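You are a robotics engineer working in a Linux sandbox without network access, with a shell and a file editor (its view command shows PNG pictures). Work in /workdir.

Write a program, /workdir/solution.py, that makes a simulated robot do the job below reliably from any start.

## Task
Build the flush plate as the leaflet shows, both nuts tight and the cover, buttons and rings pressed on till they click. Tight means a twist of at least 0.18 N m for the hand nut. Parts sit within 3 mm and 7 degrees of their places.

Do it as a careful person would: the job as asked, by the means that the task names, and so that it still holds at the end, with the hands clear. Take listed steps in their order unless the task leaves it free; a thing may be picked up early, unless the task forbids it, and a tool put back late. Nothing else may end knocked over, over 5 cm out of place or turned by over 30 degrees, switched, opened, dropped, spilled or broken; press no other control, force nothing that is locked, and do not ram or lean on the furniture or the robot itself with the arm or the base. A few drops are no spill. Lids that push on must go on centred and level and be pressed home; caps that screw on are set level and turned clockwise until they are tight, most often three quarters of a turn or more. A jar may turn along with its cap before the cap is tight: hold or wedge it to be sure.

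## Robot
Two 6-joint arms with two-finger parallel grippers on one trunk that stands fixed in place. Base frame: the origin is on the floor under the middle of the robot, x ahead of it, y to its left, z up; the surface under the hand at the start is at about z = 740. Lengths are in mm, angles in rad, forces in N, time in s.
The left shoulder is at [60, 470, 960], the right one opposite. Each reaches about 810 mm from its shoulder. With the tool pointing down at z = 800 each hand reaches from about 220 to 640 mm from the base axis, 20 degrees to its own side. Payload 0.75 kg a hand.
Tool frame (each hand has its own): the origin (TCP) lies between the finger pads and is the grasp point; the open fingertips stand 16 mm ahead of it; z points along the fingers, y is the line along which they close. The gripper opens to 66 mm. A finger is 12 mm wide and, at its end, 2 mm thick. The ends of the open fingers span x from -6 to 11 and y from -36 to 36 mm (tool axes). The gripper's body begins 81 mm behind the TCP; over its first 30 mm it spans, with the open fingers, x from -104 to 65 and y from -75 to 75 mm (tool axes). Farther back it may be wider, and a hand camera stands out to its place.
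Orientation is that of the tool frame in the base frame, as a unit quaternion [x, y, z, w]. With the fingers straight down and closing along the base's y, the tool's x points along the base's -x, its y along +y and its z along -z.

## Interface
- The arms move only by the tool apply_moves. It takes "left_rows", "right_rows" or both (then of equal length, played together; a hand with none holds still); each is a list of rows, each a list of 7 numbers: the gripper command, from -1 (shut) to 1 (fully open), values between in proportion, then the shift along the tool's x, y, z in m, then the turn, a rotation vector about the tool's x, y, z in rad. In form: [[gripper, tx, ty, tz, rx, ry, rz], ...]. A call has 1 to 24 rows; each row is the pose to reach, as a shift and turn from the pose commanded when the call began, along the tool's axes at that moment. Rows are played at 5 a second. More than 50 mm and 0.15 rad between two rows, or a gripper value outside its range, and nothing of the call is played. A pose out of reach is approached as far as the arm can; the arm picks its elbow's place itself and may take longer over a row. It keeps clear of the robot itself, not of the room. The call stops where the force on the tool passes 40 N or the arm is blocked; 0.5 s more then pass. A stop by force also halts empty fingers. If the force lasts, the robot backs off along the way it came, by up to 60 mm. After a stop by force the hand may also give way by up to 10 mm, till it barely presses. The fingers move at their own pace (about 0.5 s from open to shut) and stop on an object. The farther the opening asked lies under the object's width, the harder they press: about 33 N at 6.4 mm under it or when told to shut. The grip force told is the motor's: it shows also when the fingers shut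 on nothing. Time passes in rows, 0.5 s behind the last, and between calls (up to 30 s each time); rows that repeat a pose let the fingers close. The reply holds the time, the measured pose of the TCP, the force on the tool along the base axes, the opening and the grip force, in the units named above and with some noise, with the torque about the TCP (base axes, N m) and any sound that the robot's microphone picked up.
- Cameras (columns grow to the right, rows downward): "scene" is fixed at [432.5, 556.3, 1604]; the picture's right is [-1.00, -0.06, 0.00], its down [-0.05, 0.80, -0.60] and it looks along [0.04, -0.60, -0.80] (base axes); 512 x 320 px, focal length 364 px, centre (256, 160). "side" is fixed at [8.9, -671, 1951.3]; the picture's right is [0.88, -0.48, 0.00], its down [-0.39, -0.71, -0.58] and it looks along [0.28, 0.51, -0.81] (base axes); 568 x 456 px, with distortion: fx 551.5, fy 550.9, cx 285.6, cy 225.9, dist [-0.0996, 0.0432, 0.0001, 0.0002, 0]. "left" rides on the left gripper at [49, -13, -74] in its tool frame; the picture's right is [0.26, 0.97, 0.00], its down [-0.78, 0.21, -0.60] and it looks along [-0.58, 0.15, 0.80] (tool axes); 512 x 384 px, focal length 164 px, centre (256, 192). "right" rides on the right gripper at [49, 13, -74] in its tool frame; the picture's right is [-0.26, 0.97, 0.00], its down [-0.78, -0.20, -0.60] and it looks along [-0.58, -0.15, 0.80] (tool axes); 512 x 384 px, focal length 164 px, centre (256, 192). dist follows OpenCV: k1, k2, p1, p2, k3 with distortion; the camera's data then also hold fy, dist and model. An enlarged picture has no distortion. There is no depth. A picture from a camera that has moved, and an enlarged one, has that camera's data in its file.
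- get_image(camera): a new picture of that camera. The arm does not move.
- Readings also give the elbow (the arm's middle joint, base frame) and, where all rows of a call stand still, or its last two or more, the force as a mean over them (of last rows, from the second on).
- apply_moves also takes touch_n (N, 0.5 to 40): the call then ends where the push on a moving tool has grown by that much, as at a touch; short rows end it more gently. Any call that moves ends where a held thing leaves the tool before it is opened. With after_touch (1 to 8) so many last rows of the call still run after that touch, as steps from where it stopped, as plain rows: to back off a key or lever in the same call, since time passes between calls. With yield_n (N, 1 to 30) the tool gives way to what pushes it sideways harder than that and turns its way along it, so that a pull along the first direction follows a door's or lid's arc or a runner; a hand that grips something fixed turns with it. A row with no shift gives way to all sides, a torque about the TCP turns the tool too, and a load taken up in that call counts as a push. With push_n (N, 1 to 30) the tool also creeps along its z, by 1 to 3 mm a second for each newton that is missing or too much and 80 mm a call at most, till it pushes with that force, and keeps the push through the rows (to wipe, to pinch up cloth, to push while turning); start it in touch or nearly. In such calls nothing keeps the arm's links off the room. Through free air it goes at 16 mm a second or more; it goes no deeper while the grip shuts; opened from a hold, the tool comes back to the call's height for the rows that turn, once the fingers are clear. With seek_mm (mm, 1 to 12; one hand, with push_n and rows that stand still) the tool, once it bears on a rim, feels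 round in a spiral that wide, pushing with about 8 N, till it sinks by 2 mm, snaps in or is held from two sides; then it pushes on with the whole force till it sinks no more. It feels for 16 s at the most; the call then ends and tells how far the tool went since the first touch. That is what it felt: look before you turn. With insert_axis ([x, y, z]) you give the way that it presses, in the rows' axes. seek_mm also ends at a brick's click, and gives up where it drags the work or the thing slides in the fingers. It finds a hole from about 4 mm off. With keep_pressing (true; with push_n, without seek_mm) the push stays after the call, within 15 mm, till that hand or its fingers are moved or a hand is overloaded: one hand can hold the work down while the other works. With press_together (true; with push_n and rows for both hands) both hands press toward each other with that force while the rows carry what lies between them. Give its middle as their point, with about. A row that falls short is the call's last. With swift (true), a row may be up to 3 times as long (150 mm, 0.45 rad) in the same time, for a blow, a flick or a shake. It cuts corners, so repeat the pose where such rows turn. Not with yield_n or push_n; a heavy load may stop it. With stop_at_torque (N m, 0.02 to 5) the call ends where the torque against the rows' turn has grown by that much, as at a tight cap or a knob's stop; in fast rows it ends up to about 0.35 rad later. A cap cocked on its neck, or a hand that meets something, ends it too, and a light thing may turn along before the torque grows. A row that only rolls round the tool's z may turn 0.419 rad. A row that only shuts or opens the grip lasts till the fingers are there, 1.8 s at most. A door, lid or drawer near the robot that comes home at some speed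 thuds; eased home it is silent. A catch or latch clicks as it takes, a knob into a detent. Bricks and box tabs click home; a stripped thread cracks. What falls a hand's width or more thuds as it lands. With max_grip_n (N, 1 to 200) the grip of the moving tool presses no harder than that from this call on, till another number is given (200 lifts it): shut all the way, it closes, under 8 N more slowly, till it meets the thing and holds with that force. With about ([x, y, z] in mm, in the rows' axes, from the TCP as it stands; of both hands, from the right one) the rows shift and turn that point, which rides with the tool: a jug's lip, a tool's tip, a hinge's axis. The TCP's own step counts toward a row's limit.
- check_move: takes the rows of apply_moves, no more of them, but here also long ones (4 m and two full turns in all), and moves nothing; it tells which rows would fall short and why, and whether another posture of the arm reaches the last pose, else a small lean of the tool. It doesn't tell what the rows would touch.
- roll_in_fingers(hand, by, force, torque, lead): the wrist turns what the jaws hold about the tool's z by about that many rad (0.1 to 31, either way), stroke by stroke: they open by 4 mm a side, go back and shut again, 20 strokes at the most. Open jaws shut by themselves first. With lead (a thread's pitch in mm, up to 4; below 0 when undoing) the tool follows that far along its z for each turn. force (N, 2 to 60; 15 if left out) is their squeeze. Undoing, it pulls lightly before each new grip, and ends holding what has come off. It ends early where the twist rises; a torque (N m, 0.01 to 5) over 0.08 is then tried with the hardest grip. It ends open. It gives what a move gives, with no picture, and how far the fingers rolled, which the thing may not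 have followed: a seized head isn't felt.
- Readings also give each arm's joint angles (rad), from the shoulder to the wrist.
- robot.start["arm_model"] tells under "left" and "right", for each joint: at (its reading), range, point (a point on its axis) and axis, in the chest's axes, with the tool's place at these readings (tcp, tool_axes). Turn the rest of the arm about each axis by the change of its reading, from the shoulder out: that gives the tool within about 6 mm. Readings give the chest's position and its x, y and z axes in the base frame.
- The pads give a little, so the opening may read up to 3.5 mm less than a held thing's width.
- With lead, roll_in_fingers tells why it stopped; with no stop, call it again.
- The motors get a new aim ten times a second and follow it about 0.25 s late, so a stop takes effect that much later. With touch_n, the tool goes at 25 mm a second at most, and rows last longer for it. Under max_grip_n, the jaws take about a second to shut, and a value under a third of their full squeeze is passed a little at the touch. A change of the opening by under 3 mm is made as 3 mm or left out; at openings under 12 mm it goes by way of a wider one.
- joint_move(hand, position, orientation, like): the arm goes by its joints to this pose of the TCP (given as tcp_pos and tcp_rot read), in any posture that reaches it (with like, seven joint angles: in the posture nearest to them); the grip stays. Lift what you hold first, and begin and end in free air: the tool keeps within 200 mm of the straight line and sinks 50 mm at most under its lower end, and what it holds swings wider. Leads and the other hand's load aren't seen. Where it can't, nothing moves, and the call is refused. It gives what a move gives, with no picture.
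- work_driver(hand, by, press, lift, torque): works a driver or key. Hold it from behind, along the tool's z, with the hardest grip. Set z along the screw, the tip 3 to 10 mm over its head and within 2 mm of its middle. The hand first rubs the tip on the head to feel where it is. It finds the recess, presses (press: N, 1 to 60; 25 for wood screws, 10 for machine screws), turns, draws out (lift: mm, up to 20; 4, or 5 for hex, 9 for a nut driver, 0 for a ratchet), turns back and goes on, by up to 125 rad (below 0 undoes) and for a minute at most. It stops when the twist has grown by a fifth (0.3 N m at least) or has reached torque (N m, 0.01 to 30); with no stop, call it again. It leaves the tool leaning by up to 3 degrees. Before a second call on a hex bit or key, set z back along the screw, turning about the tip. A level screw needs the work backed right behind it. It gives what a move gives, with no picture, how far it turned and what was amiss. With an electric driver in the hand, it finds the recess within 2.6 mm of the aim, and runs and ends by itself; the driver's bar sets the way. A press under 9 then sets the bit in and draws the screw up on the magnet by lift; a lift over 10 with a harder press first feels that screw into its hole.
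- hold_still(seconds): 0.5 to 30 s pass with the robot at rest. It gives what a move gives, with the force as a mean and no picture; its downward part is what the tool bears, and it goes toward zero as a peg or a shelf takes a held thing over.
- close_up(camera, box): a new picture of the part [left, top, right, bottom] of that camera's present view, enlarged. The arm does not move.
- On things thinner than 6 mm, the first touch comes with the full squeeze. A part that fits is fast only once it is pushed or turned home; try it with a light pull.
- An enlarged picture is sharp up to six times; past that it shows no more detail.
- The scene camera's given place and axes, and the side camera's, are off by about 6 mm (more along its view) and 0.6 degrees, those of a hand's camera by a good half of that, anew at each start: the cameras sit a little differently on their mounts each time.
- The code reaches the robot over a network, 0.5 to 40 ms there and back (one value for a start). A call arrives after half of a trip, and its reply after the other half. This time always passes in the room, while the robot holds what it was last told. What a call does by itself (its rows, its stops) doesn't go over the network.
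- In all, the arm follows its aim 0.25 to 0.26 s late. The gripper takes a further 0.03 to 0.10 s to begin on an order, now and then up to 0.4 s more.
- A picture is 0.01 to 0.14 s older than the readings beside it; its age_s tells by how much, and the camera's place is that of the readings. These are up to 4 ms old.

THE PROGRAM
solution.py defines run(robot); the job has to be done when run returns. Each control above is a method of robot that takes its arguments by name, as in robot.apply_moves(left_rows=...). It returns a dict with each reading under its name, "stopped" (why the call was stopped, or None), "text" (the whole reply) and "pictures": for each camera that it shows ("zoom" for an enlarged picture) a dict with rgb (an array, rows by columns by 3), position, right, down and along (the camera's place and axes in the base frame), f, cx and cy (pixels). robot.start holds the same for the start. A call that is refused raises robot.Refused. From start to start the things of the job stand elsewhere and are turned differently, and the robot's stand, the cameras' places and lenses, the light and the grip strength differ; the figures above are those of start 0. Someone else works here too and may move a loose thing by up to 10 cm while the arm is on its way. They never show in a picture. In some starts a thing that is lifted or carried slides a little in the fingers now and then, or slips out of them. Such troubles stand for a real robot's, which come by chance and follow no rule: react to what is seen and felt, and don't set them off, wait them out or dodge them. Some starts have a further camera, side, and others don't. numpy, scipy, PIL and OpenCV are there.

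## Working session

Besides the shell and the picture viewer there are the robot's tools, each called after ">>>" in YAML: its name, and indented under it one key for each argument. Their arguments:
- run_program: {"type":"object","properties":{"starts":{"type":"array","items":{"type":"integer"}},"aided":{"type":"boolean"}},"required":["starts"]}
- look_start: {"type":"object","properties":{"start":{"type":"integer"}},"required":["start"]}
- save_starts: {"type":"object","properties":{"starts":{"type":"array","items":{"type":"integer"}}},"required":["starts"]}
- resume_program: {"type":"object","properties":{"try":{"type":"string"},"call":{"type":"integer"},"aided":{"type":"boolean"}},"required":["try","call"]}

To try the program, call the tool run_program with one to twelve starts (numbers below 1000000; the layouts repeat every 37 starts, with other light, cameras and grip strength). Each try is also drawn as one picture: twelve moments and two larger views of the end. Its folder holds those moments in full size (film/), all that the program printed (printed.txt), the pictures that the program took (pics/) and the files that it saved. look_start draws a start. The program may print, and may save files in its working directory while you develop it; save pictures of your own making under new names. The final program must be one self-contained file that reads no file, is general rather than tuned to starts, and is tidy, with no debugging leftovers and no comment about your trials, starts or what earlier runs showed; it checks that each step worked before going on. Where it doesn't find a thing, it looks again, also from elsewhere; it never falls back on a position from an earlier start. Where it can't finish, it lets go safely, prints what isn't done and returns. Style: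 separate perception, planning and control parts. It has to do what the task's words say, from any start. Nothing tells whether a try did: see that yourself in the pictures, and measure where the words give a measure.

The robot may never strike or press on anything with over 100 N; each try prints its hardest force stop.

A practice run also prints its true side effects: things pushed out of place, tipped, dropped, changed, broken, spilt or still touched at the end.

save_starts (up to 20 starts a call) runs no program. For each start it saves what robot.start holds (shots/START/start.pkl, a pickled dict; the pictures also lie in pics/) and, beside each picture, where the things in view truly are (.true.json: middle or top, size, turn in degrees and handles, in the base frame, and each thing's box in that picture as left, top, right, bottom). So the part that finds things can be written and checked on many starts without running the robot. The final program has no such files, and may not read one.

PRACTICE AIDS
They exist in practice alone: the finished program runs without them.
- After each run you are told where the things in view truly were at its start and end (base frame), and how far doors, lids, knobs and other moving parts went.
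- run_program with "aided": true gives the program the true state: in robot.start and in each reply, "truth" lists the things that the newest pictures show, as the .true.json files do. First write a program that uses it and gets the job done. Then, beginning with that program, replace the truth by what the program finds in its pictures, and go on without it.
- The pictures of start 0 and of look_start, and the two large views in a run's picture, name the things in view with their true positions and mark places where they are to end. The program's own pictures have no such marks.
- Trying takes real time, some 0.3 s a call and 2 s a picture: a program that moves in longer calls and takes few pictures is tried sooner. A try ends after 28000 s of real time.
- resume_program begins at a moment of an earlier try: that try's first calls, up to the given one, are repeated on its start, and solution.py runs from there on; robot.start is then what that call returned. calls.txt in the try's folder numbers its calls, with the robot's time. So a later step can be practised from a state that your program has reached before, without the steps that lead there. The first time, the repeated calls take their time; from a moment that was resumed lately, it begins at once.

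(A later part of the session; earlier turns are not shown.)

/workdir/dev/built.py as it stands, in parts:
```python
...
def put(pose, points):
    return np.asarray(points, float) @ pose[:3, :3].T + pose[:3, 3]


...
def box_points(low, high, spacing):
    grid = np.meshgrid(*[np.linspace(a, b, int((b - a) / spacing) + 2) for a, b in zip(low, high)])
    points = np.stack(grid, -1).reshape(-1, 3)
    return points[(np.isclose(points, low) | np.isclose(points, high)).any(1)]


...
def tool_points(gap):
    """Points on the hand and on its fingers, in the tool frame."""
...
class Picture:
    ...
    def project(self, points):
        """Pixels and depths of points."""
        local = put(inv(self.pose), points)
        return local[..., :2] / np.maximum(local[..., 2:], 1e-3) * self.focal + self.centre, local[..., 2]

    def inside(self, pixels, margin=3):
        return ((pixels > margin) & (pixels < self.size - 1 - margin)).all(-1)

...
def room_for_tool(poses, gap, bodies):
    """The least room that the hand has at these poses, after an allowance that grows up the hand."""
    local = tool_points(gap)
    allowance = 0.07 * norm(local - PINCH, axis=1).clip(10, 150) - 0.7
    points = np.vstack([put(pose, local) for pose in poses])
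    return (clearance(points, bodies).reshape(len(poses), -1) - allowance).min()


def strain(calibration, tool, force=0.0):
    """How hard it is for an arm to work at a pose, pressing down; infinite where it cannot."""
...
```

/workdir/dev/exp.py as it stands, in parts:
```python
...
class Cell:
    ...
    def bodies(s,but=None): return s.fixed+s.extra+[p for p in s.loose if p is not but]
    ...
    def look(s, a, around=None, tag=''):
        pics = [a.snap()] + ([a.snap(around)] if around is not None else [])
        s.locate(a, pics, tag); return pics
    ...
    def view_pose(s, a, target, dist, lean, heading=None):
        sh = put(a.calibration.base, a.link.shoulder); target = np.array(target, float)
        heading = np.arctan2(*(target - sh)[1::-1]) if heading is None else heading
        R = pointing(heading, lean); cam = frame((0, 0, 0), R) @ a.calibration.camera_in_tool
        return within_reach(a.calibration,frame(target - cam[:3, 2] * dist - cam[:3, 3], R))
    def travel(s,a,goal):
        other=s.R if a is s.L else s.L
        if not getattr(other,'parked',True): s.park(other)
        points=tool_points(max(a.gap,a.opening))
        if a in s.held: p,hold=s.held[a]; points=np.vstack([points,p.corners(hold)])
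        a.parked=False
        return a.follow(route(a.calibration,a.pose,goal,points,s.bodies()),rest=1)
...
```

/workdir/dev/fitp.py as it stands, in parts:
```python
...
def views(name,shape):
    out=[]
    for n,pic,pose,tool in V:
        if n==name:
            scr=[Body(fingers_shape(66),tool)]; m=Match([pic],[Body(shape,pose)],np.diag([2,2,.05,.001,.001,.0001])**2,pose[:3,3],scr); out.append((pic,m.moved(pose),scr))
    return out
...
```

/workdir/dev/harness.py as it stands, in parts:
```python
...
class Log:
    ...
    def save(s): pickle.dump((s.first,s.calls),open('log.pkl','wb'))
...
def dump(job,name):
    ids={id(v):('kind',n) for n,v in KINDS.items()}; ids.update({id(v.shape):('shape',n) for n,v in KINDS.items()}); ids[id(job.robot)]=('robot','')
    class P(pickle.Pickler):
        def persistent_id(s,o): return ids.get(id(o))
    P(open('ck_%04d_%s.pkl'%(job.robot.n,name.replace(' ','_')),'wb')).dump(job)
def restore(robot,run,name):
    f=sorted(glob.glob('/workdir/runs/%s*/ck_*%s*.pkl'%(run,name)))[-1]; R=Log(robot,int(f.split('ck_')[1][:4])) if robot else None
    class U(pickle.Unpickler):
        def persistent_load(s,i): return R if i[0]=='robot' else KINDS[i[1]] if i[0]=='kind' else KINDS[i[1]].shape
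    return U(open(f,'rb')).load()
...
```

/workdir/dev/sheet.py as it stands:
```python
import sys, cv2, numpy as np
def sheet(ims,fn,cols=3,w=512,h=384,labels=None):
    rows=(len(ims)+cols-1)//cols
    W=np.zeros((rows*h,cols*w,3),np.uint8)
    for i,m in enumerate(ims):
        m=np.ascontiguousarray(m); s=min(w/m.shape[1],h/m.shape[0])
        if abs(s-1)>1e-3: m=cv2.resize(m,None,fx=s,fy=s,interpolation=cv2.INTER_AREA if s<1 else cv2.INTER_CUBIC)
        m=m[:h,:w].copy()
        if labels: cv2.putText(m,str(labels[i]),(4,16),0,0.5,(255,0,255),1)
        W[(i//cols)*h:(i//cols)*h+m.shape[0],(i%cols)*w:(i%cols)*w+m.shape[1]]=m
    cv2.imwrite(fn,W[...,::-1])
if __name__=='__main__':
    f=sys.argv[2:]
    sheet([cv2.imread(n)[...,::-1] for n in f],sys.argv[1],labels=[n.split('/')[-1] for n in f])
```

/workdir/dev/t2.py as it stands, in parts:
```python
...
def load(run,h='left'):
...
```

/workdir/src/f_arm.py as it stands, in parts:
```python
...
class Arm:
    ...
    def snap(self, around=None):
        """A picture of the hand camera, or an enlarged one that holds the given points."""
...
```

```bash
cd /workdir; cat dev/exp.py; cat dev/harness.py dev/build.py; cat solution.py
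```

```text
from harness import *
class Cell:
    def __init__(s, robot):
        s.robot = robot; s.arms = s.L, s.R = [Arm(robot, h) for h in ('left', 'right')]
        s.plate, s.board = Body(plate_shape()), Body(board_shape()); s.fixed = [s.plate, s.board]; s.held = {}
        s.extra=[Body(fixtures_shape()),Body(room_shape())]; s.parts=parts_list(); s.P={p.name:p for p in s.parts}
        P = robot.start['pictures']; s.n = 0; s.o=origin(robot.start['truth']); s.from_truth(robot.start['truth'],s.parts)
        place = board_places([(Picture(P['scene']), 2.0)], s.fixed, 749)[0][0]
        for a in s.arms:
            a.blank=pic = Picture(P[a.side]); pic.pose=a.told_mount
            m = Match([pic], [Body(fingers_shape(a.gap))], spread(3, .007), a.told_mount[:3, 3]); mount=inv(m.moved(np.eye(4))) @ a.told_mount
            a.calibration = Calibration(a.link, place, mount, m.cov_after + spread(.1, .001))
            pic.pose = a.calibration.camera(a.q); s.locate(a, [pic]); pic._edge_maps={}
    def from_truth(s,T,parts):
        T=list(T)
        for p in parts:
            c=[t for t in T if t['name']==TRUTH.get(p.name,p.name)]
            if p.pose is not None: c.sort(key=lambda t:norm(t['centre'][:2]-s.o[:2]-p.pose[:2,3]))
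            if not c: print('no truth for',p.name); continue
            t=c[0]; T.remove(t)
            p.pose=level(t['centre'][0]-s.o[0],t['centre'][1]-s.o[1],t['foot_top_z'][0]-749,0 if p.kind.round else np.radians(t['yaw']+90))
    def fresh(s):
        new=parts_list()
        for p,q in zip(s.parts,new): p.seat,p.entry=q.seat,q.entry
        s.plate.shape=plate_shape()
    def tell(s,p,at=None):
        c=[t for t in s.robot.last_truth if t['name']==TRUTH.get(p.name,p.name)]; at=p.seat[:3,3] if at is None else at
        if c:
            t=min(c,key=lambda t:norm(t['centre']-s.o-at)); print('     truth',p.name,t['centre']-s.o,t['yaw'],t['tilt'],np.array(t['foot_top_z'])-749)
    @property
    def loose(s): return [p for p in s.parts if p.pose is not None]
    def bodies(s,but=None): return s.fixed+s.extra+[p for p in s.loose if p is not but]
    def screens(s, a):
        out = [Body(fingers_shape(a.gap), a.pose)]
        if a in s.held: out.append(Body(s.held[a][0].shape, a.pose @ s.held[a][1]))
        return out
    def locate(s, a, pics, tag=''):
        cam = pics[-1].pose
        m = Match(pics, s.fixed, a.calibration.camera_cov(a.q) * 1.5, cam[:3, 3], s.screens(a), s.loose)
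        found = inv(m.moved(np.eye(4))) @ cam
        if m.share<.5 or norm(m.step[:3])>3: print('  locate', a.side, tag, m.step * MR, 'share %.2f n %d' % (m.share, m.count))
        if m.share > .25: a.calibration.learn(a.q, found, m.information)
        for p in pics: p.pose = a.calibration.camera(a.q)
    def look(s, a, around=None, tag=''):
        pics = [a.snap()] + ([a.snap(around)] if around is not None else [])
        s.locate(a, pics, tag); return pics
    def show(s, a, pic, tag, extra=()):
        im = draw(pic, s.fixed + s.loose + s.screens(a) + list(extra), scale=2)
        cv2.imwrite('v%04d_%s.jpg' % (s.robot.n, tag), im[..., ::-1])
    def view_pose(s, a, target, dist, lean, heading=None):
        sh = put(a.calibration.base, a.link.shoulder); target = np.array(target, float)
        heading = np.arctan2(*(target - sh)[1::-1]) if heading is None else heading
        R = pointing(heading, lean); cam = frame((0, 0, 0), R) @ a.calibration.camera_in_tool
        return within_reach(a.calibration,frame(target - cam[:3, 2] * dist - cam[:3, 3], R))
    def travel(s,a,goal):
        other=s.R if a is s.L else s.L
        if not getattr(other,'parked',True): s.park(other)
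        points=tool_points(max(a.gap,a.opening))
        if a in s.held: p,hold=s.held[a]; points=np.vstack([points,p.corners(hold)])
        a.parked=False
        return a.follow(route(a.calibration,a.pose,goal,points,s.bodies()),rest=1)
    def park(s,a):
        sg=1 if a is s.L else -1
        s.travel(a,a.calibration.base@frame((280,380*sg,1000),pointing(-sg*.4,.1))); a.parked=True
    def survey(s):
        for a,sg in ((s.L,1),(s.R,-1)):
            for tgt,d,lean in (((-60,60*sg,0),300,-.2),((-40,230*sg,0),300,-.35),((0,30*sg,0),200,.3)):
                s.travel(a,s.view_pose(a,tgt,d,lean)); s.look(a)
    def see_part(s,a,p,sd=3,tag='',zsd=.4,tsd=.002):
        pics=s.look(a,p.corners(),tag)
        m=Match(pics[1:],[p],np.diag([sd,sd,zsd,tsd,tsd,1e-4 if p.kind.round else .03])**2,p.pose[:3,3],[b for b in s.fixed+s.loose if b is not p]+s.screens(a))
        p.pose=m.moved(p.pose); print('  part',p.name,m.step*MR,'share %.2f n %d'%(m.share,m.count),p.pose[:3,3]); s.show(a,pics[1],'part')
    def see_held(s,a,sd=(1.5,.5,1.5,.02,.05,.02),extra=None,tag=''):
        p,hold=s.held[a]; c=p.corners(a.pose@hold)
        pics=s.look(a,c if extra is None else np.vstack([c,extra]),tag); tool=a.pose; b=Body(p.shape,tool@hold); A=np.kron(np.eye(2),tool[:3,:3])
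        m=Match(pics[1:],[b],A@np.diag(sd)**2@A.T,put(tool,PINCH),s.fixed+s.loose+[Body(fingers_shape(a.gap),tool)])
        s.held[a]=(p,inv(tool)@m.moved(b.pose)); P=m.moved(b.pose)
        print('  held',A.T@m.step*MR,'share %.2f n %d'%(m.share,m.count),'at',P[:3,3],'axis',P[:2,2]*1e3); s.show(a,pics[1],'held')
    def line_up(s,a,goal,point,hover=6,tol=.8,tries=5):
        for k in range(tries):
            h,e=a.miss(goal,point)
            if norm(e[:2])<tol and abs(e[5])<tol*.01 and h<hover+5 and h>0: break
            a.trim(goal,point,drop=h-hover if (h>hover+3 or h<2) else 0,rows=2,gain=.9 if k==0 else .6)
        h,e=a.miss(goal,point); print('    up %d h %.1f'%(k,h),e*MR)
    def lower(s,a,goal,point,entry=0,tol=1.,limit=6):
        """down to the goal, passing straight through its last `entry` mm; returns the height that is left"""
        for k in range(20):
            h=a.miss(goal,point)[0]
            if h<tol or (k and a.force[2]>limit): break
            drop=np.clip(h*.75,min(h,2.5),max(5,(h-entry)*.75))
            a.trim(raised(goal,max(0,min(entry,h-drop/2))),point,drop=drop,gain=.6,rows=2)
            if s.loud and a in s.held: s.state(a)
        h,e=a.miss(raised(goal,h),point)[0]+h,a.miss(raised(goal,h),point)[1]; print('    low %d h %.1f'%(k,h),e*MR,'Fz',a.force[2]); return h
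    loud=False
    def sink(s,a,goal,pt,depth):
        h=s.lower(a,goal,pt,depth,limit=5)
        for width in (1.5,2.2,3.):
            if h<1.5: break
            a.rub(raised(goal,h),pt,width); s.state(a,'rubbed')
            if a.miss(goal,pt)[0]<h-1: h=s.lower(a,goal,pt,depth,limit=6)
        return h
    def enter(s,a,depth,need=4,hover=5):
        g,pt=s.goal(a); s.line_up(a,g,pt,8,2)
        for k in range(4):
            s.see_held(a); g,pt=s.goal(a); s.line_up(a,g,pt,hover)
            if s.sink(a,raised(g,-depth),pt,depth)<depth-need: return pt
            s.state(a,'stuck'); a.go(raised(g,hover),pace=5)
        raise RuntimeError('no entry')
    def press(s,a,forces,point):
        last=0
        for f in forces:
            ok=a.bear([a.q]*3,[(last+f)/2,f,f],point); last=f
            if a in s.held: s.state(a,'press %d'%f)
            else: print('    press',f,put(a.pose,point),a.force)
            if not ok: return
        a.bear([a.q]*3,[last/2,0,0],point)
    def release(s,a,up=40):
        p,hold=s.held.pop(a); p.pose=a.pose@hold; a.set_gap(a.gap+12); a.go(raised(a.pose,up),pace=8); s.see_part(a,p,2,zsd=3,tsd=.05); s.tell(p)
    def pick(s,p,force=200,arms=None):
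        move=plan_move(arms or s.arms,p.kind,p.pose,p.seat,s.bodies(p))
        a,g=move.arm,move.grip; rel=inv(p.pose)@move.take; a.opening=g.opening
        print(p.name,a.side,round(np.degrees(g.tilt)),'cost %.1f'%move.cost)
        s.travel(a,raised(move.take,p.kind.height-p.kind.tips+22)); s.see_part(a,p)
        take=p.pose@rel; hover=p.kind.height-p.kind.tips+3; a.go(raised(take,hover+4),pace=6); s.line_up(a,raised(take,hover-3),PINCH,4,1.5); s.lower(a,take,PINCH,hover-3)
        a.set_gap(0,max_grip_n=force); print('  gap',a.gap,a.squeeze,'want',g.width)
        assert a.gap>g.width-4
        hold=inv(a.pose)@p.pose; c=put(hold,put(g.tool,PINCH) if not p.kind.round else (0,0,p.kind.tips+5)); hold[1,3]-=c[1]
        p.pose=None; s.held[a]=(p,hold)
        a.go(raised(a.pose,25),pace=8); s.see_held(a,tag='lifted'); return a
    def carry(s,a,target,above=14):
        p,hold=s.held[a]
        cost,tool=best_tool(a.calibration,spun(p.kind,target,inv(hold)),a.gap+8,s.bodies())
        s.target=tool@hold; s.travel(a,raised(tool,above+15)); a.go(raised(tool,above),pace=6)
    def goal(s,a,z=0):
        p,hold=s.held[a]; T=s.target
        if p.kind.round:
            now=a.pose@hold; T=frame(T[:3,3],turn(turn_between(now[:3,2],Z))@now[:3,:3])
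        return raised(T,z)@inv(hold),hold[:3,3]
    def state(s,a,tag=''):
        p,hold=s.held[a]; P=a.pose@hold
        print('   ',tag,P[:3,3]-p.seat[:3,3],'axis',P[:2,2]*1e3,'F',a.force,'lead',(a.order-a.q)*1e3)
def torques(a):
    return a.link.jacobian(a.q).T@np.r_[a.force,a.torque*1000]/1000
"""dev harness: logging, checkpoints, resume"""
import sys,pickle,os,time,io,json,glob
sys.path.insert(0,'/workdir/dev')
import built
from built import *
from sheet import sheet
np.set_printoptions(precision=2,suppress=True,linewidth=200)
MR=np.array([1,1,1,1e3,1e3,1e3])
KINDS={n:v for n,v in vars(built).items() if isinstance(v,Kind)}
class Log:
    def __init__(s,robot,first=0):
        s._r=robot; s.start=robot.start; s.Refused=robot.Refused; s.calls=[('start',{},robot.start,None)]; s.first=first; s.tag=None; s.truth={}; s._t(robot.start)
    def _t(s,r):
        if r.get('truth'): s.last_truth=r['truth']
    @property
    def n(s): return s.first+len(s.calls)-1
    def __getattr__(s,k):
        f=getattr(s._r,k)
        def g(**kw):
            r=f(**kw); s._t(r); c=dict(r)
            if c.get('pictures'):
                c['pictures']={n:dict(p,rgb=cv2.imencode('.jpg',p['rgb'],[1,97])[1]) for n,p in c['pictures'].items()}
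            s.calls.append((k,kw,c,s.tag)); return r
        return g
    def save(s): pickle.dump((s.first,s.calls),open('log.pkl','wb'))
def load_log(run):
    first,calls=pickle.load(open(glob.glob('/workdir/runs/%s*/log.pkl'%run)[0],'rb'))
    for c in calls[1:]:
        for p in (c[2].get('pictures') or {}).values(): p['rgb']=cv2.imdecode(p['rgb'],1)
    return first,calls
def dump(job,name):
    ids={id(v):('kind',n) for n,v in KINDS.items()}; ids.update({id(v.shape):('shape',n) for n,v in KINDS.items()}); ids[id(job.robot)]=('robot','')
    class P(pickle.Pickler):
        def persistent_id(s,o): return ids.get(id(o))
    P(open('ck_%04d_%s.pkl'%(job.robot.n,name.replace(' ','_')),'wb')).dump(job)
def restore(robot,run,name):
    f=sorted(glob.glob('/workdir/runs/%s*/ck_*%s*.pkl'%(run,name)))[-1]; R=Log(robot,int(f.split('ck_')[1][:4])) if robot else None
    class U(pickle.Unpickler):
        def persistent_load(s,i): return R if i[0]=='robot' else KINDS[i[1]] if i[0]=='kind' else KINDS[i[1]].shape
    return U(open(f,'rb')).load()
def draw(pic,bodies,screens=(),scale=2,spacing=4,im=None,col=(0,255,0)):
    if im is None: im=cv2.resize(pic.rgb.astype(np.uint8),None,fx=scale,fy=scale,interpolation=cv2.INTER_CUBIC)
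    o=Outline(pic,bodies,screens,spacing)
    for p,w in zip(o.pixels,o.weights):
        cv2.circle(im,tuple(int(round(x*16)) for x in ((p+.5)*scale-.5)),int(7*scale),col if w>.9 else (255,0,255),-1,cv2.LINE_AA,4)
    return im
def shot(n):
    s=pickle.load(open('/workdir/shots/%d/start.pkl'%n,'rb')); T=list({(t['name'],tuple(t['centre'])):t for f in glob.glob('/workdir/shots/%d/pics/*.true.json'%n) for t in json.load(open(f))['things']}.values())
    return s,T
def origin(T):
    for name,d in (('back plate',(0,0)),('flush plate board',(30,-10))):
        for t in T:
            if t['name']==name: return np.array([t['centre'][0]-d[0],t['centre'][1]-d[1],749.])
TRUTH={'far hand nut':'hand nut','near hand nut':'hand nut','spring on the red rod':'return spring','spring on the blue rod':'return spring'}
"""concatenate src into dev/built.py ; with argument 'final' also into solution.py"""
import glob,sys
s=''.join(open(f).read() for f in sorted(glob.glob('/workdir/src/*.py')))
open('/workdir/dev/built.py','w').write(s)
if 'final' in sys.argv: open('/workdir/solution.py','w').write(s)
import sys; sys.path.insert(0,'/workdir/dev')
from exp import *
def run(robot):
    C=restore(robot,'023','over'); C.fresh()
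    try: main(C)
    finally: C.robot.save()
def main(C):
    p=C.P['blue push rod']; a=C.R
    for off in ((1.5,0),(0,1.5),(-1.5,0),(0,-1.5),(1.5,1.5),(-1.5,1.5),(1.5,-1.5),(-1.5,-1.5)):
        print(off); g0,pt=C.goal(a); g=shifted(g0,(*off,0)); C.line_up(a,g,pt,5)
        C.sink(a,raised(g,-9),pt,9)
        P=a.pose; a.go(raised(P,3),raised(P,15),pace=4); C.state(a,'out')
```

View /workdir/start0/pics/000_scene.png

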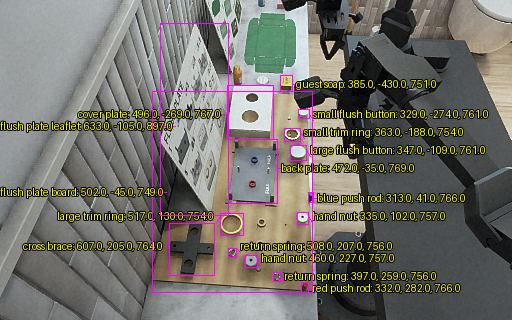

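```bash
cd /workdir; ls runs; ls runs/023_start6 runs/024_start6 runs/022_start6; cat dev/sheet.py; cat shots/6/pics/000_scene.true.json | python -c "
import json,sys
for t in json.load(sys.stdin)['things']: print(t)"
```

```text
002_start0
003_start10
004_start2
005_start0
005_start6
006_start2
007_start0
007_start5
008_start5
010_start10
010_start6
011_start10
012_start10
013_start6
014_start6
015_start6
016_start6
017_start6
018_start6
019_start6
020_start6
021_start6
022_start6
023_start6
024_start6
runs/022_start6:
calls.txt
ck_0175_red_push_rod.pkl
film
film.png
log.pkl
pics
printed.txt
solution.py
v0143_part.jpg
v0155_held.jpg
v0161_held.jpg
v0175_part.jpg
v0180_part.jpg
v0193_held.jpg
v0200_held.jpg
v0206_held.jpg
v0215_held.jpg
v0224_held.jpg

runs/023_start6:
calls.txt
ck_0196_over.pkl
film
film.png
log.pkl
pics
printed.txt
solution.py
v0180_part.jpg
v0190_held.jpg
v0196_held.jpg

runs/024_start6:
calls.txt
film
film.png
log.pkl
pics
printed.txt
solution.py
import sys, cv2, numpy as np
def sheet(ims,fn,cols=3,w=512,h=384,labels=None):
    rows=(len(ims)+cols-1)//cols
    W=np.zeros((rows*h,cols*w,3),np.uint8)
    for i,m in enumerate(ims):
        m=np.ascontiguousarray(m); s=min(w/m.shape[1],h/m.shape[0])
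        if abs(s-1)>1e-3: m=cv2.resize(m,None,fx=s,fy=s,interpolation=cv2.INTER_AREA if s<1 else cv2.INTER_CUBIC)
        m=m[:h,:w].copy()
        if labels: cv2.putText(m,str(labels[i]),(4,16),0,0.5,(255,0,255),1)
        W[(i//cols)*h:(i//cols)*h+m.shape[0],(i%cols)*w:(i%cols)*w+m.shape[1]]=m
    cv2.imwrite(fn,W[...,::-1])
if __name__=='__main__':
    f=sys.argv[2:]
    sheet([cv2.imread(n)[...,::-1] for n in f],sys.argv[1],labels=[n.split('/')[-1] for n in f])
{'name': 'cross brace', 'centre': [607.0, 255.0, 764.0], 'size': [128.0, 108.0, 10.0], 'yaw': -90.0, 'tilt': 0, 'foot_top_z': [759.0, 769.0], 'box': [171, 233, 223, 289]}
{'name': 'red push rod', 'centre': [313.0, 49.0, 766.0], 'size': [12.0, 12.0, 34.0], 'yaw': 58.0, 'tilt': 0, 'foot_top_z': [749.0, 783.0], 'box': [328, 192, 335, 204]}
{'name': 'return spring', 'centre': [385.0, 78.0, 756.0], 'size': [18.0, 18.0, 14.0], 'yaw': -31.0, 'tilt': 0, 'foot_top_z': [749.0, 763.0], 'box': [298, 202, 305, 211]}
{'name': 'blue push rod', 'centre': [352.0, 35.0, 766.0], 'size': [12.0, 12.0, 34.0], 'yaw': -9.0, 'tilt': 0, 'foot_top_z': [749.0, 783.0], 'box': [313, 186, 319, 198]}
{'name': 'return spring', 'centre': [366.0, 282.0, 756.0], 'size': [18.0, 18.0, 14.0], 'yaw': -24.0, 'tilt': 0, 'foot_top_z': [749.0, 763.0], 'box': [302, 280, 312, 291]}
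{'name': 'hand nut', 'centre': [517.0, 270.0, 757.0], 'size': [27.0, 27.0, 17.0], 'yaw': -91.0, 'tilt': 0, 'foot_top_z': [749.0, 766.0], 'box': [230, 264, 244, 278]}
{'name': 'large flush button', 'centre': [344.0, -87.0, 761.0], 'size': [46.0, 46.0, 24.0], 'yaw': -8.0, 'tilt': 0, 'foot_top_z': [749.0, 773.0], 'box': [310, 151, 328, 166]}
{'name': 'hand nut', 'centre': [476.0, 256.0, 757.0], 'size': [27.0, 27.0, 17.0], 'yaw': 4.0, 'tilt': 0, 'foot_top_z': [749.0, 766.0], 'box': [250, 260, 263, 274]}
{'name': 'small flush button', 'centre': [320.0, -193.0, 761.0], 'size': [34.0, 34.0, 24.0], 'yaw': -84.0, 'tilt': 0, 'foot_top_z': [749.0, 773.0], 'box': [321, 128, 332, 139]}
{'name': 'cover plate', 'centre': [496.0, -219.0, 767.0], 'size': [196.0, 130.0, 37.0], 'yaw': -90.0, 'tilt': 0, 'foot_top_z': [749.0, 786.0], 'box': [242, 96, 290, 151]}
{'name': 'large trim ring', 'centre': [332.0, 143.0, 754.0], 'size': [58.0, 58.0, 11.0], 'yaw': 99.0, 'tilt': 0, 'foot_top_z': [749.0, 760.0], 'box': [311, 220, 336, 243]}
{'name': 'small trim ring', 'centre': [326.0, -306.0, 754.0], 'size': [46.0, 46.0, 11.0], 'yaw': 118.0, 'tilt': 0, 'foot_top_z': [749.0, 760.0]}
{'name': 'back plate', 'centre': [472.0, 15.0, 769.0], 'size': [188.0, 122.0, 41.0], 'yaw': -90.0, 'tilt': 0, 'foot_top_z': [749.0, 790.0], 'box': [240, 148, 295, 217]}
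{'name': 'flush plate board', 'centre': [502.0, 5.0, 749.0], 'size': [660.0, 380.0, 19.0], 'yaw': -90.0, 'tilt': 0, 'foot_top_z': [740.0, 759.0], 'box': [150, 103, 333, 316]}
{'name': 'flush plate leaflet', 'centre': [634.0, -55.0, 897.0], 'size': [420.0, 115.0, 296.0], 'yaw': -90.0, 'tilt': 0, 'foot_top_z': [749.0, 1045.0], 'box': [170, 24, 244, 227]}
{'name': 'guest soap', 'centre': [385.0, -380.0, 751.0], 'size': [54.0, 38.0, 22.0], 'yaw': -90.0, 'tilt': 0, 'foot_top_z': [740.0, 762.0]}
```

```bash
cd /workdir; python dev/sheet.py /tmp/a.jpg runs/023_start6/v0180_part.jpg runs/023_start6/v0190_held.jpg runs/023_start6/v0196_held.jpg runs/022_start6/v0143_part.jpg runs/022_start6/v0161_held.jpg runs/022_start6/v0175_part.jpg; cat runs/023_start6/printed.txt | head -40; ls start0 start0/pics; ls /workdir/pics | head
```

```text
blue push rod right 15 cost 0.2
  part blue push rod [ 0.22  1.18  0.26  0.52  1.04 -0.  ] share 0.78 n 190 [-119.78   21.18    0.26]
    up 1 h 3.2 [-0.05 -0.65  0.    4.58 -7.2  -3.98]
    low 4 h -2.7 [  1.85   2.9    0.    23.17 -15.63  -2.29] Fz 3.4
  gap 10.5 32.7 want 12
  held [-0.38  0.02 -0.78 16.01  9.35 -4.08] share 0.93 n 143 at [-121.23   20.22   21.34] axis [-2.52 19.14]
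    up 2 h 5.6 [ 1.34 -0.33  0.    7.8  -6.31 -0.47]
  held [ 0.11  0.01 -0.16 -2.41  1.25  0.55] share 0.91 n 144 at [ -1.26 -41.44  23.05] axis [5.15 2.29]
    up 1 h 4.3 [-0.59 -0.3   0.    6.96 -7.64  1.39]
    low 2 h 1.6 [-2.1  -0.41  0.    4.87  0.52 -5.11] Fz 10.3
    before [ 4.1   0.41 10.65] axis [-0.54  4.87] F [ 3.2  3.6 10.3] lead [  2.02   6.03  19.66   1.45 -13.72   3.5 ]
STOP stopped in row 2 (right hand): it sank and bears again, or is held from two sides; the commanded pose is now the measured one
    after [-0.34 -1.24  0.97] axis [-10.17 -14.27] F [-1.4 -3.   2.1] lead [0. 0. 0. 0. 0. 0.]
t 7.199999999999989 ['the right tool went since the first touch: [-5.0, -2.2, -9.9]', 'stopped in row 2 (right hand): it sank and bears again, or is held from two sides; the commanded pose is now the measured one']
    rest [-0.34 -1.24  1.07] axis [-10.2 -14.3] F [-2.5 -2.5  0.5] lead [ 0.    0.18 -0.02  0.   -0.12 -0.  ]
    lift [-0.85 -1.46  5.7 ] axis [-10.87 -11.79] F [ 4.   5.1 -7. ] lead [ -1.13 -22.78  -6.38   2.61  11.86  -0.43]
    lift [-2.03 -2.84 15.98] axis [-7.16 -7.53] F [ 3.4  3.8 -6. ] lead [ -1.09 -19.72 -10.32   3.09   7.07  -1.31]
    up 4 h 7.1 [ 0.86 -0.57  0.   -2.95  0.42  0.8 ]
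    low 4 h 1.5 [-1.7  -2.26  0.   -4.57  2.43 -1.2 ] Fz 8.7
    before [ 1.7   4.26 10.51] axis [-2.43 -4.57] F [3.4 4.  8.7] lead [-4.19 11.28 11.38  1.87 -3.13  3.24]
    after [ 3.26  4.31 10.29] axis [-15.29 -19.62] F [3.9 3.9 9.2] lead [ -4.52  22.9  -16.19   9.34  32.71 -28.11]
t 16.80000000000001 ['the right tool went since the first touch: [1.2, -0.6, -0.3]']
    rest [ 3.25  4.39 10.3 ] axis [-17.6  -18.01] F [0.9 0.7 9.1] lead [-0.6   0.11 -0.26  1.5   0.49  5.9 ]
    lift [-0.46  1.74 10.43] axis [-2.44 -5.73] F [10.3  9.9 -1.4] lead [ -0.5  -28.25  -8.43  -3.91   1.73  14.84]
    lift [-4.41 -1.9  10.72] axis [13.11 10.85] F [ 4.4  5.2 -5.7] lead [ -1.03 -40.73 -14.5   -4.37  -2.43  15.87]
    lift [-5.61 -2.58 19.28] axis [16.68 12.63] F [ 5.4  5.1 -5.3] lead [ -1.21 -40.74 -19.    -5.95  -1.64  16.  ]
    up 2 h 6.3 [ 0.35 -0.22  0.   10.13 -7.43 -3.4 ]
    low 3 h 1.5 [-1.45 -2.52  0.   -0.86  1.93 -3.5 ] Fz 8.2
    before [-0.55  2.52 10.53] axis [-1.93 -0.87] F [5.7 6.  8.2] lead [ -4.12  -5.69 -10.15  -4.59  -2.73  22.92]
STOP stopped in row 2 (right hand): it sank and bears again, or is held from two sides; the commanded pose is now the measured one
    after [-0.96 -1.6   0.78] axis [-16.05 -16.28] F [-1.9 -3.  -0.6] lead [0. 0. 0. 0. 0. 0.]
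t 7.100000000000023 ['the right tool went since the first touch: [-0.8, -4.7, -9.7]', 'stopped in row 2 (right hand): it sank and bears again, or is held from two sides; the commanded pose is now the measured one']
    rest [-0.96 -1.5   0.88] axis [-16.16 -16.46] F [-1.4 -2.   0.4] lead [-0.11  0.05  0.21 -0.02 -0.05 -0.06]
    lift [-1.18 -2.11  7.12] axis [-14.09 -12.85] F [ 6.8  6.3 -6.7] lead [ -0.09 -21.98  -1.71   1.46   3.9   -1.53]
    lift [-2.12 -3.2  15.26] axis [-9.37 -7.74] F [ 2.4  2.7 -5.7] lead [  0.07 -24.79  -2.61   1.32  -0.4   -0.92]
    up 2 h 6.5 [-0.65 -0.29  0.   -2.89  3.8   0.75]
    low 2 h 0.3 [ 0.14  0.23  0.    0.76  0.42 -0.15] Fz 1.9
    before [-0.14 -2.23  9.35] axis [-0.42  0.76] F [-9.1 -9.2  1.9] lead [-2.74  4.73  7.54 -0.23 -8.61  1.09]
    after [ 1.47  0.46 -0.47] axis [-25.47 -34.44] F [10.5 14.9  6.6] lead [  0.12   9.07 -45.35 -15.31  82.4   31.37]
t 17.700000000000045 ['the right tool went since the first touch: [1.2, 0.8, -1.1]']
start0:
pics

start0/pics:
000_left.json
000_left.png
000_right.json
000_right.png
000_scene.json
000_scene.png
000_side.json
000_side.png
```

View /tmp/a.jpg

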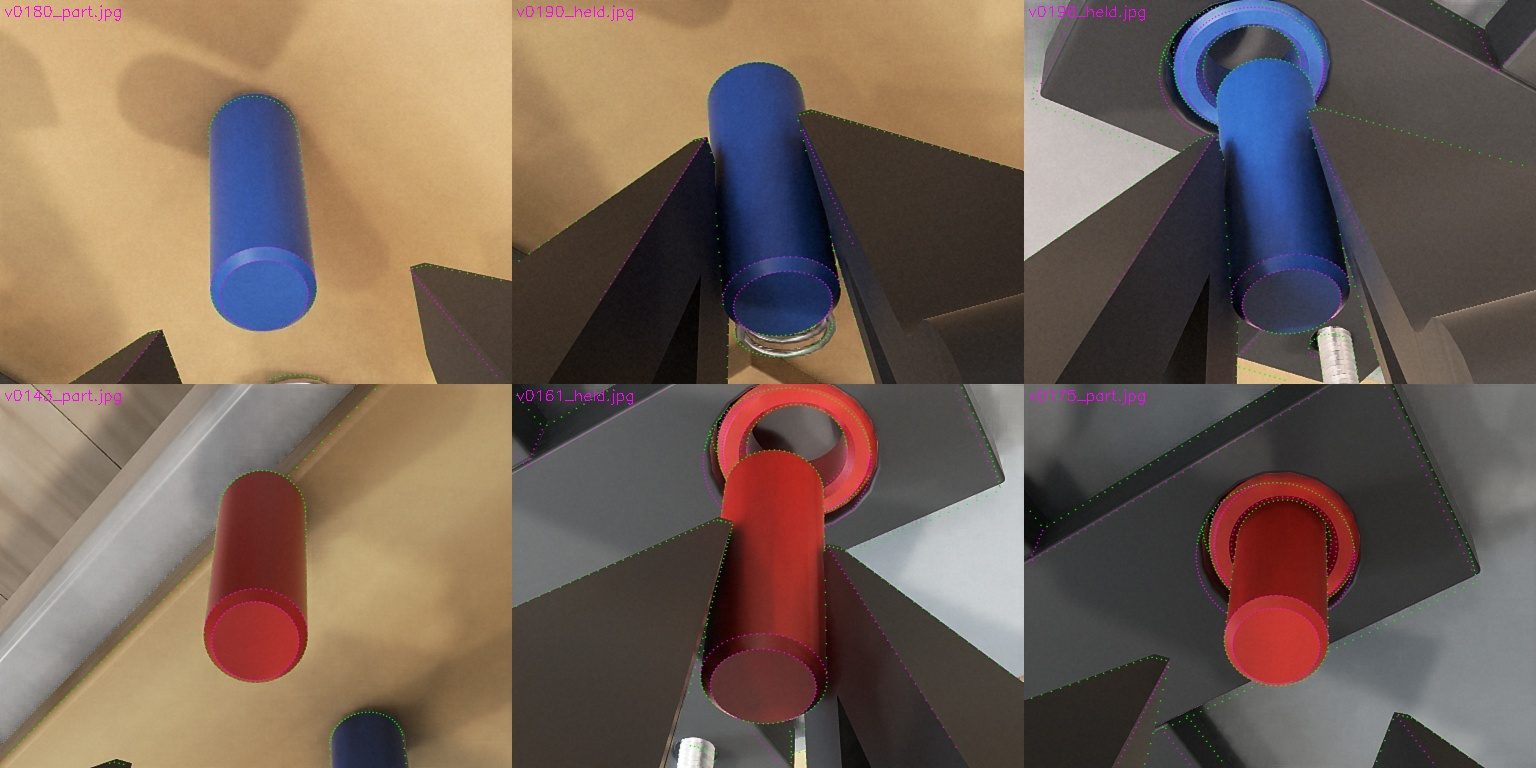

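```bash
cd /workdir; cat dev/fitp.py; cat dev/t10.py; python - <<'E'
import sys; sys.path.insert(0,'dev')
from exp import *
v=pickle.load(open('runs/017_start6/views.pkl','rb'))
print(type(v), len(v))
for k in (v if isinstance(v,dict) else range(len(v))):
    print(k, type(v[k]), len(v[k]) if hasattr(v[k],'__len__') else '')
E
cat runs/017_start6/solution.py
```

```text
from exp import *
def fit(views,make,x0,sd,reach=(6,5,4,3,2.5,2.5)):
    """make(x)->Shape; views (pic,pose,screens)"""
    x=np.array(x0,float); poses=[v[1] for v in views]; n=len(x)
    for rch in reach:
        A=[];b=[];w=[]; S0=make(x)
        for i,(pic,_,scr) in enumerate(views):
            eye=put(inv(poses[i]),pic.pose[:3,3]); s0=S0.samples(eye); P0=put(poses[i],s0[:,:3])
            o=Outline(pic,[Body(S0,poses[i])],scr); idx=[norm(P0-p,axis=1).argmin() for p in o.points]
            off,tr=pic.find_edges(o.pixels,o.normals,rch); J=np.zeros((len(idx),n+3*len(views)))
            for k in range(n):
                s1=make(x+np.eye(n)[k]*1e-3).samples(eye)
                J[:,k]=((pic.project(put(poses[i],s1[idx,:3]))[0]-o.pixels)*o.normals).sum(1)*1e3
            J[:,n+3*i:n+3*i+3]=np.einsum('ni,nij->nj',o.normals,pic.flow(o.points,poses[i][:3,3]))[:,:3]
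            A.append(J);b.append(off);w.append(tr*o.weights)
        A,b,w=map(np.concatenate,(A,b,w)); pr=np.r_[1/np.array(sd)**2*np.ones(n),np.tile([1/4,1/4,1/.3**2],len(views))]
        cur=np.r_[x-x0,np.concatenate([(p-v[1])[:3,3] for p,v in zip(poses,views)])]; d=np.zeros(A.shape[1])
        for _ in range(6):
            r=b-A@d; W=w/(1+(r*2.5/rch)**2)**2; H=(A.T*W)@A+np.diag(pr); d=np.linalg.solve(H,(A.T*W)@b-pr*cur)
        x=x+d[:n]; poses=[shifted(p,d[n+3*i:n+3*i+3]) for i,p in enumerate(poses)]
    print('  x',x,'sd',np.sqrt(np.diag(np.linalg.inv(H)))[:n],'share %.2f'%(((abs(r)<.9)*w).sum()/w.sum()),'dz',np.array([(p-v[1])[2,3] for p,v in zip(poses,views)]))
    return x,poses
V=pickle.load(open('/workdir/runs/017_start6/views.pkl','rb'))
for v in V: v[1].rgb=v[1].rgb.astype(np.float32)
def views(name,shape):
    out=[]
    for n,pic,pose,tool in V:
        if n==name:
            scr=[Body(fingers_shape(66),tool)]; m=Match([pic],[Body(shape,pose)],np.diag([2,2,.05,.001,.001,.0001])**2,pose[:3,3],scr); out.append((pic,m.moved(pose),scr))
    return out
ims=[]
def go(name,make,x0,sd=1):
    print(name); vs=views(name,make(np.array(x0,float))); x,poses=fit(vs,make,np.array(x0,float),sd)
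    im=draw(vs[0][0],[Body(make(x),poses[0])],spacing=10); c=vs[0][0].project(poses[0][:3,3]+Z*10)[0]*2; r=int(min(380,(x[0]+10)*vs[0][0].focal/vs[0][0].project(poses[0][:3,3])[1]*2))
    ims.append(cv2.getRectSubPix(im,(2*r,int(1.5*r)),tuple(map(float,c))))
if __name__=='__main__':
    go('near hand nut',lambda x:Shape().lathe([(0,0),(8,0),(8,x[1]),(x[0],x[1]),(x[0],x[2]),(x[3],17),(x[4],17),(x[5],x[6]),(x[5],0)]).tube(x[5],x[0],x[1],17),[13.8,6,16,12.9,4.2,3.3,16])
    go('red push rod',lambda x:Shape().lathe([(0,0),(5,0),(x[0],x[1]),(x[0],x[2]),(x[3],34),(0,34)]).tube(0,x[0],0,34),[6,1,33,5])
    for n,R in (('small flush button',17),('large flush button',23)):
        go(n,lambda x:Shape().lathe([(0,x[1]),(x[0],x[1]),(x[0],x[2]),(x[3],24),(0,24)]).tube(0,x[0],x[1],24),[R,10,22.5,R-1.3])
    for n,R in (('small trim ring',23),('large trim ring',29)):
        go(n,lambda x:Shape().lathe([(x[4],5),(x[4],x[6]),(R-2.4,0),(R-2.4,x[1]),(x[0],x[1]),(x[0],x[2]),(x[3],11),(x[5],11),(x[4],10),(x[4],5)]).tube(x[4],x[0],x[1],11).tube(x[4],R-2.4,0,5),[R,5,10,R-1,R-5.3,R-4.5,0.3])
    sheet(ims,'/tmp/s.png',cols=3,w=600,h=450)
from exp import *
data=[]
for run,src,ck in (('015',None,None),('016','015','surveyed'),('017','015','surveyed'),('018','016','brace'),('020','019','nuton'),('022','020','snug')):
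    first,L=load_log(run)
    arms=[Arm(type('R',(),{'start':L[0][2]}),s) for s in('left','right')] if src is None else restore(None,src,ck).arms
    for a in arms:
        aim=a.aim; q=a.q
        for n,(name,kw,r,tag) in enumerate(L[1:],first+1):
            rows=kw.get(a.side+'_rows')
            if not rows: continue
            O=np.array([a.link.inverse(aim)]+[a.link.inverse(aim@frame(np.array(w[1:4])*1000,turn(w[4:]))) for w in rows])
            aim=aim@frame(np.array(rows[-1][1:4])*1000,turn(rows[-1][4:])); a._read(r)
            if r['stopped']: aim=a.told; continue
            # direction: last change of the order of more than 8 mrad (shoulder 30)
            d=np.zeros(6)
            for j in range(6):
                for k in range(len(O)-2,-1,-1):
                    if abs(O[-1,j]-O[k,j])>(.032 if j==1 else .012): d[j]=np.sign(O[-1,j]-O[k,j]); break
            if len(rows)>=3 and -8<a.force[2]<4.5 and d[1]: data.append((a.link.jacobian(a.q),d,step_between(a.told,aim),a.link.stretch(a.told),a.side,run,n,(O[-1]-a.q)))
print(len(data))
A=np.vstack([np.c_[J[:3]*d,J[:3]][:,[0,1,2,3,4,6,7,8]] for J,d,e,*_ in data]); b=np.concatenate([x[2][:3] for x in data])
w=np.ones(len(b))
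for _ in range(5):
    x=np.linalg.lstsq(A*w[:,None],b*w,rcond=None)[0]; r=b-A@x; w=1/np.sqrt(1+(r/2)**2)
print('play',x[:5]*1e3,'bias',x[5:]*1e3)
R=[]
for (J,d,e,s,*_),rr in zip(data,r.reshape(-1,3)):
    arc=unit(J[:3,1]); t=unit(J[:3,0]); R.append([rr@arc,rr@t,rr@np.cross(arc,t),s])
R=np.array(R)
for lo,hi in((0,480),(480,550),(550,600)):
    m=(R[:,3]>lo)&(R[:,3]<=hi); print(lo,hi,m.sum(),'arc,tang,rad mean',R[m,:3].mean(0),'sd',R[m,:3].std(0))
for s in('left','right'):
    E=np.array([x[7] for x in data if x[4]==s]); D=np.array([x[1] for x in data if x[4]==s]); print(s,[ (round(np.median(E[D[:,j]>0,j])*1e3),round(np.median(E[D[:,j]<0,j])*1e3)) for j in range(6)])
<class 'list'> 21
0 <class 'tuple'> 4
1 <class 'tuple'> 4
2 <class 'tuple'> 4
3 <class 'tuple'> 4
4 <class 'tuple'> 4
5 <class 'tuple'> 4
6 <class 'tuple'> 4
7 <class 'tuple'> 4
8 <class 'tuple'> 4
9 <class 'tuple'> 4
10 <class 'tuple'> 4
11 <class 'tuple'> 4
12 <class 'tuple'> 4
13 <class 'tuple'> 4
14 <class 'tuple'> 4
15 <class 'tuple'> 4
16 <class 'tuple'> 4
17 <class 'tuple'> 4
18 <class 'tuple'> 4
19 <class 'tuple'> 4
20 <class 'tuple'> 4
import sys; sys.path.insert(0,'/workdir/dev')
from exp import *
def run(robot):
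    C=restore(robot,'015','surveyed')
    try: main(C)
    finally: C.robot.save()
def main(C):
    out=[]
    for name in ('near hand nut','spring on the blue rod','large trim ring','red push rod','small flush button','small trim ring','large flush button','cover plate'):
        p=C.P[name]; a=C.L if p.pose[1,3]>-40 else C.R
        for lean,dh in ((.6,0),(0.05,.5),(-.3,-.4),(-.55,0)):
            c=p.pose[:3,3]+Z*p.kind.height/2; sh=put(a.calibration.base,a.link.shoulder); h=np.arctan2(*(c-sh)[1::-1])+dh
            for d in range(120 if name!='cover plate' else 190,400,10):
                T=C.view_pose(a,c,d,lean,h)
                if put(T,tool_points(66))[:,2].min()>50: break
            if not np.isfinite(strain(a.calibration,T)) or room_for_tool([T],66,C.bodies())<12: continue
            C.travel(a,T); C.look(a); 
            if lean==.6: C.from_truth(C.robot.last_truth,[p])
            pic=a.snap(p.corners()); pic.rgb=pic.rgb.astype(np.uint8); out.append((name,pic,p.pose,a.pose))
    pickle.dump(out,open('views.pkl','wb')); print(len(out))
    sheet([o[1].rgb for o in out],'all.png',cols=6,w=320,h=240)
```

```bash
cd /workdir; cat > solution.py <<'E'
import sys; sys.path.insert(0,'/workdir/dev')
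from exp import *
def run(robot):
    C=restore(robot,'015','surveyed')
    try: main(C)
    finally: C.robot.save()
def main(C):
    out=[]
    for a,sg in ((C.L,1),(C.R,-1)):
        for lean,dh,tgt in ((.6,0,(0,0,15)),(.5,.7,(0,20,15)),(.5,-.7,(0,-20,15)),(0.05,.5,(0,0,15)),(.0,-.4,(0,0,15)),(-.3,0,(0,0,15))):
            c=np.array(tgt,float); sh=put(a.calibration.base,a.link.shoulder); h=np.arctan2(*(c-sh)[1::-1])+dh
            for d in range(130,400,10):
                T=C.view_pose(a,c,d,lean,h)
                if put(T,tool_points(66))[:,2].min()>62: break
            if not np.isfinite(strain(a.calibration,T)) or room_for_tool([T],66,C.bodies())<15: continue
            C.travel(a,T); pics=C.look(a)
            for x,y in ((-42,0),(42,0),(0,42),(0,-42),(56,89),(56,-89),(-56,89),(-56,-89)):
                P=box_points((x-18,y-18,0),(x+18,y+18,41),100)
                if pics[0].inside(pics[0].project(np.array([x,y,20.]))[0],10): pics.append(a.snap(P))
            for pic in pics: pic.rgb=pic.rgb.astype(np.uint8); pic._edge_maps={}
            out.append((pics,a.pose))
    pickle.dump(out,open('views.pkl','wb')); print(len(out))
    sheet([o[0][k].rgb for o in out for k in (0,1,3,-1)],'all.png',cols=8,w=256,h=192)
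E
python dev/build.py
```

```text
(no output)
```

>>> resume_program:
  try: "015_start6"
  call: 13
  aided: true

```text
start 6: the program ran to its end; ended at 79 s after 105 calls; force stops 0; side effects: none; picture: runs/025_start6/film.png
truly, at the start (base frame, mm): cross brace middle [607.0, 255.0, 764.0], turned -90.0 degrees; red push rod middle [313.0, 49.0, 766.0], turned 58.0 degrees; return spring middle [385.0, 78.0, 756.0], turned -31.0 degrees; blue push rod middle [352.0, 35.0, 766.0], turned -9.0 degrees; return spring middle [366.0, 282.0, 756.0], turned -24.0 degrees; hand nut middle [517.0, 270.0, 757.0], turned -91.0 degrees; large flush button middle [344.0, -87.0, 761.0], turned -8.0 degrees; hand nut middle [476.0, 256.0, 757.0], turned 4.0 degrees; small flush button middle [320.0, -193.0, 761.0], turned -84.0 degrees; cover plate middle [496.0, -219.0, 767.0], turned -90.0 degrees; large trim ring middle [332.0, 143.0, 754.0], turned 99.0 degrees; small trim ring middle [326.0, -306.0, 754.0], turned 118.0 degrees; back plate middle [472.0, 15.0, 769.0], turned -90.0 degrees; flush plate board middle [502.0, 5.0, 749.0], turned -90.0 degrees; flush plate leaflet middle [634.0, -55.0, 897.0], turned -90.0 degrees; guest soap middle [385.0, -380.0, 751.0], turned -90.0 degrees
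truly, at the end (base frame, mm): cross brace middle [607.0, 255.0, 764.0], turned -90.0 degrees; red push rod middle [313.0, 49.0, 766.0], turned 58.0 degrees; return spring middle [385.0, 78.0, 756.0], turned -31.0 degrees; blue push rod middle [352.0, 35.0, 766.0], turned -9.0 degrees; return spring middle [366.0, 282.0, 756.0], turned -24.0 degrees; hand nut middle [517.0, 270.0, 757.0], turned -91.0 degrees; large flush button middle [344.0, -87.0, 761.0], turned -8.0 degrees; hand nut middle [476.0, 256.0, 757.0], turned 4.0 degrees; small flush button middle [320.0, -193.0, 761.0], turned -84.0 degrees; cover plate middle [496.0, -219.0, 767.0], turned -90.0 degrees; large trim ring middle [332.0, 143.0, 754.0], turned 99.0 degrees; small trim ring middle [326.0, -306.0, 754.0], turned 118.0 degrees; back plate middle [472.0, 15.0, 769.0], turned -90.0 degrees; flush plate board middle [502.0, 5.0, 749.0], turned -90.0 degrees; flush plate leaflet middle [634.0, -55.0, 897.0], turned -90.0 degrees; guest soap middle [385.0, -380.0, 751.0], turned -90.0 degrees
truly, parts that move: green guest tray left front ear turns from 90 (shut) to 0 (open) degrees: -0 at the start, -0 to -0 on the way, -0 at the end; green guest tray left inner wall turns from 90 (shut) to 0 (open) degrees: -0 at the start, -0 to -0 on the way, -0 at the end
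  locate left  [ 0.    3.59  0.49 -0.94 -2.38  0.72] share 0.79 n 392
  locate right  [-0.95  2.81  2.2  -2.33  4.3   1.36] share 0.72 n 315
10
```

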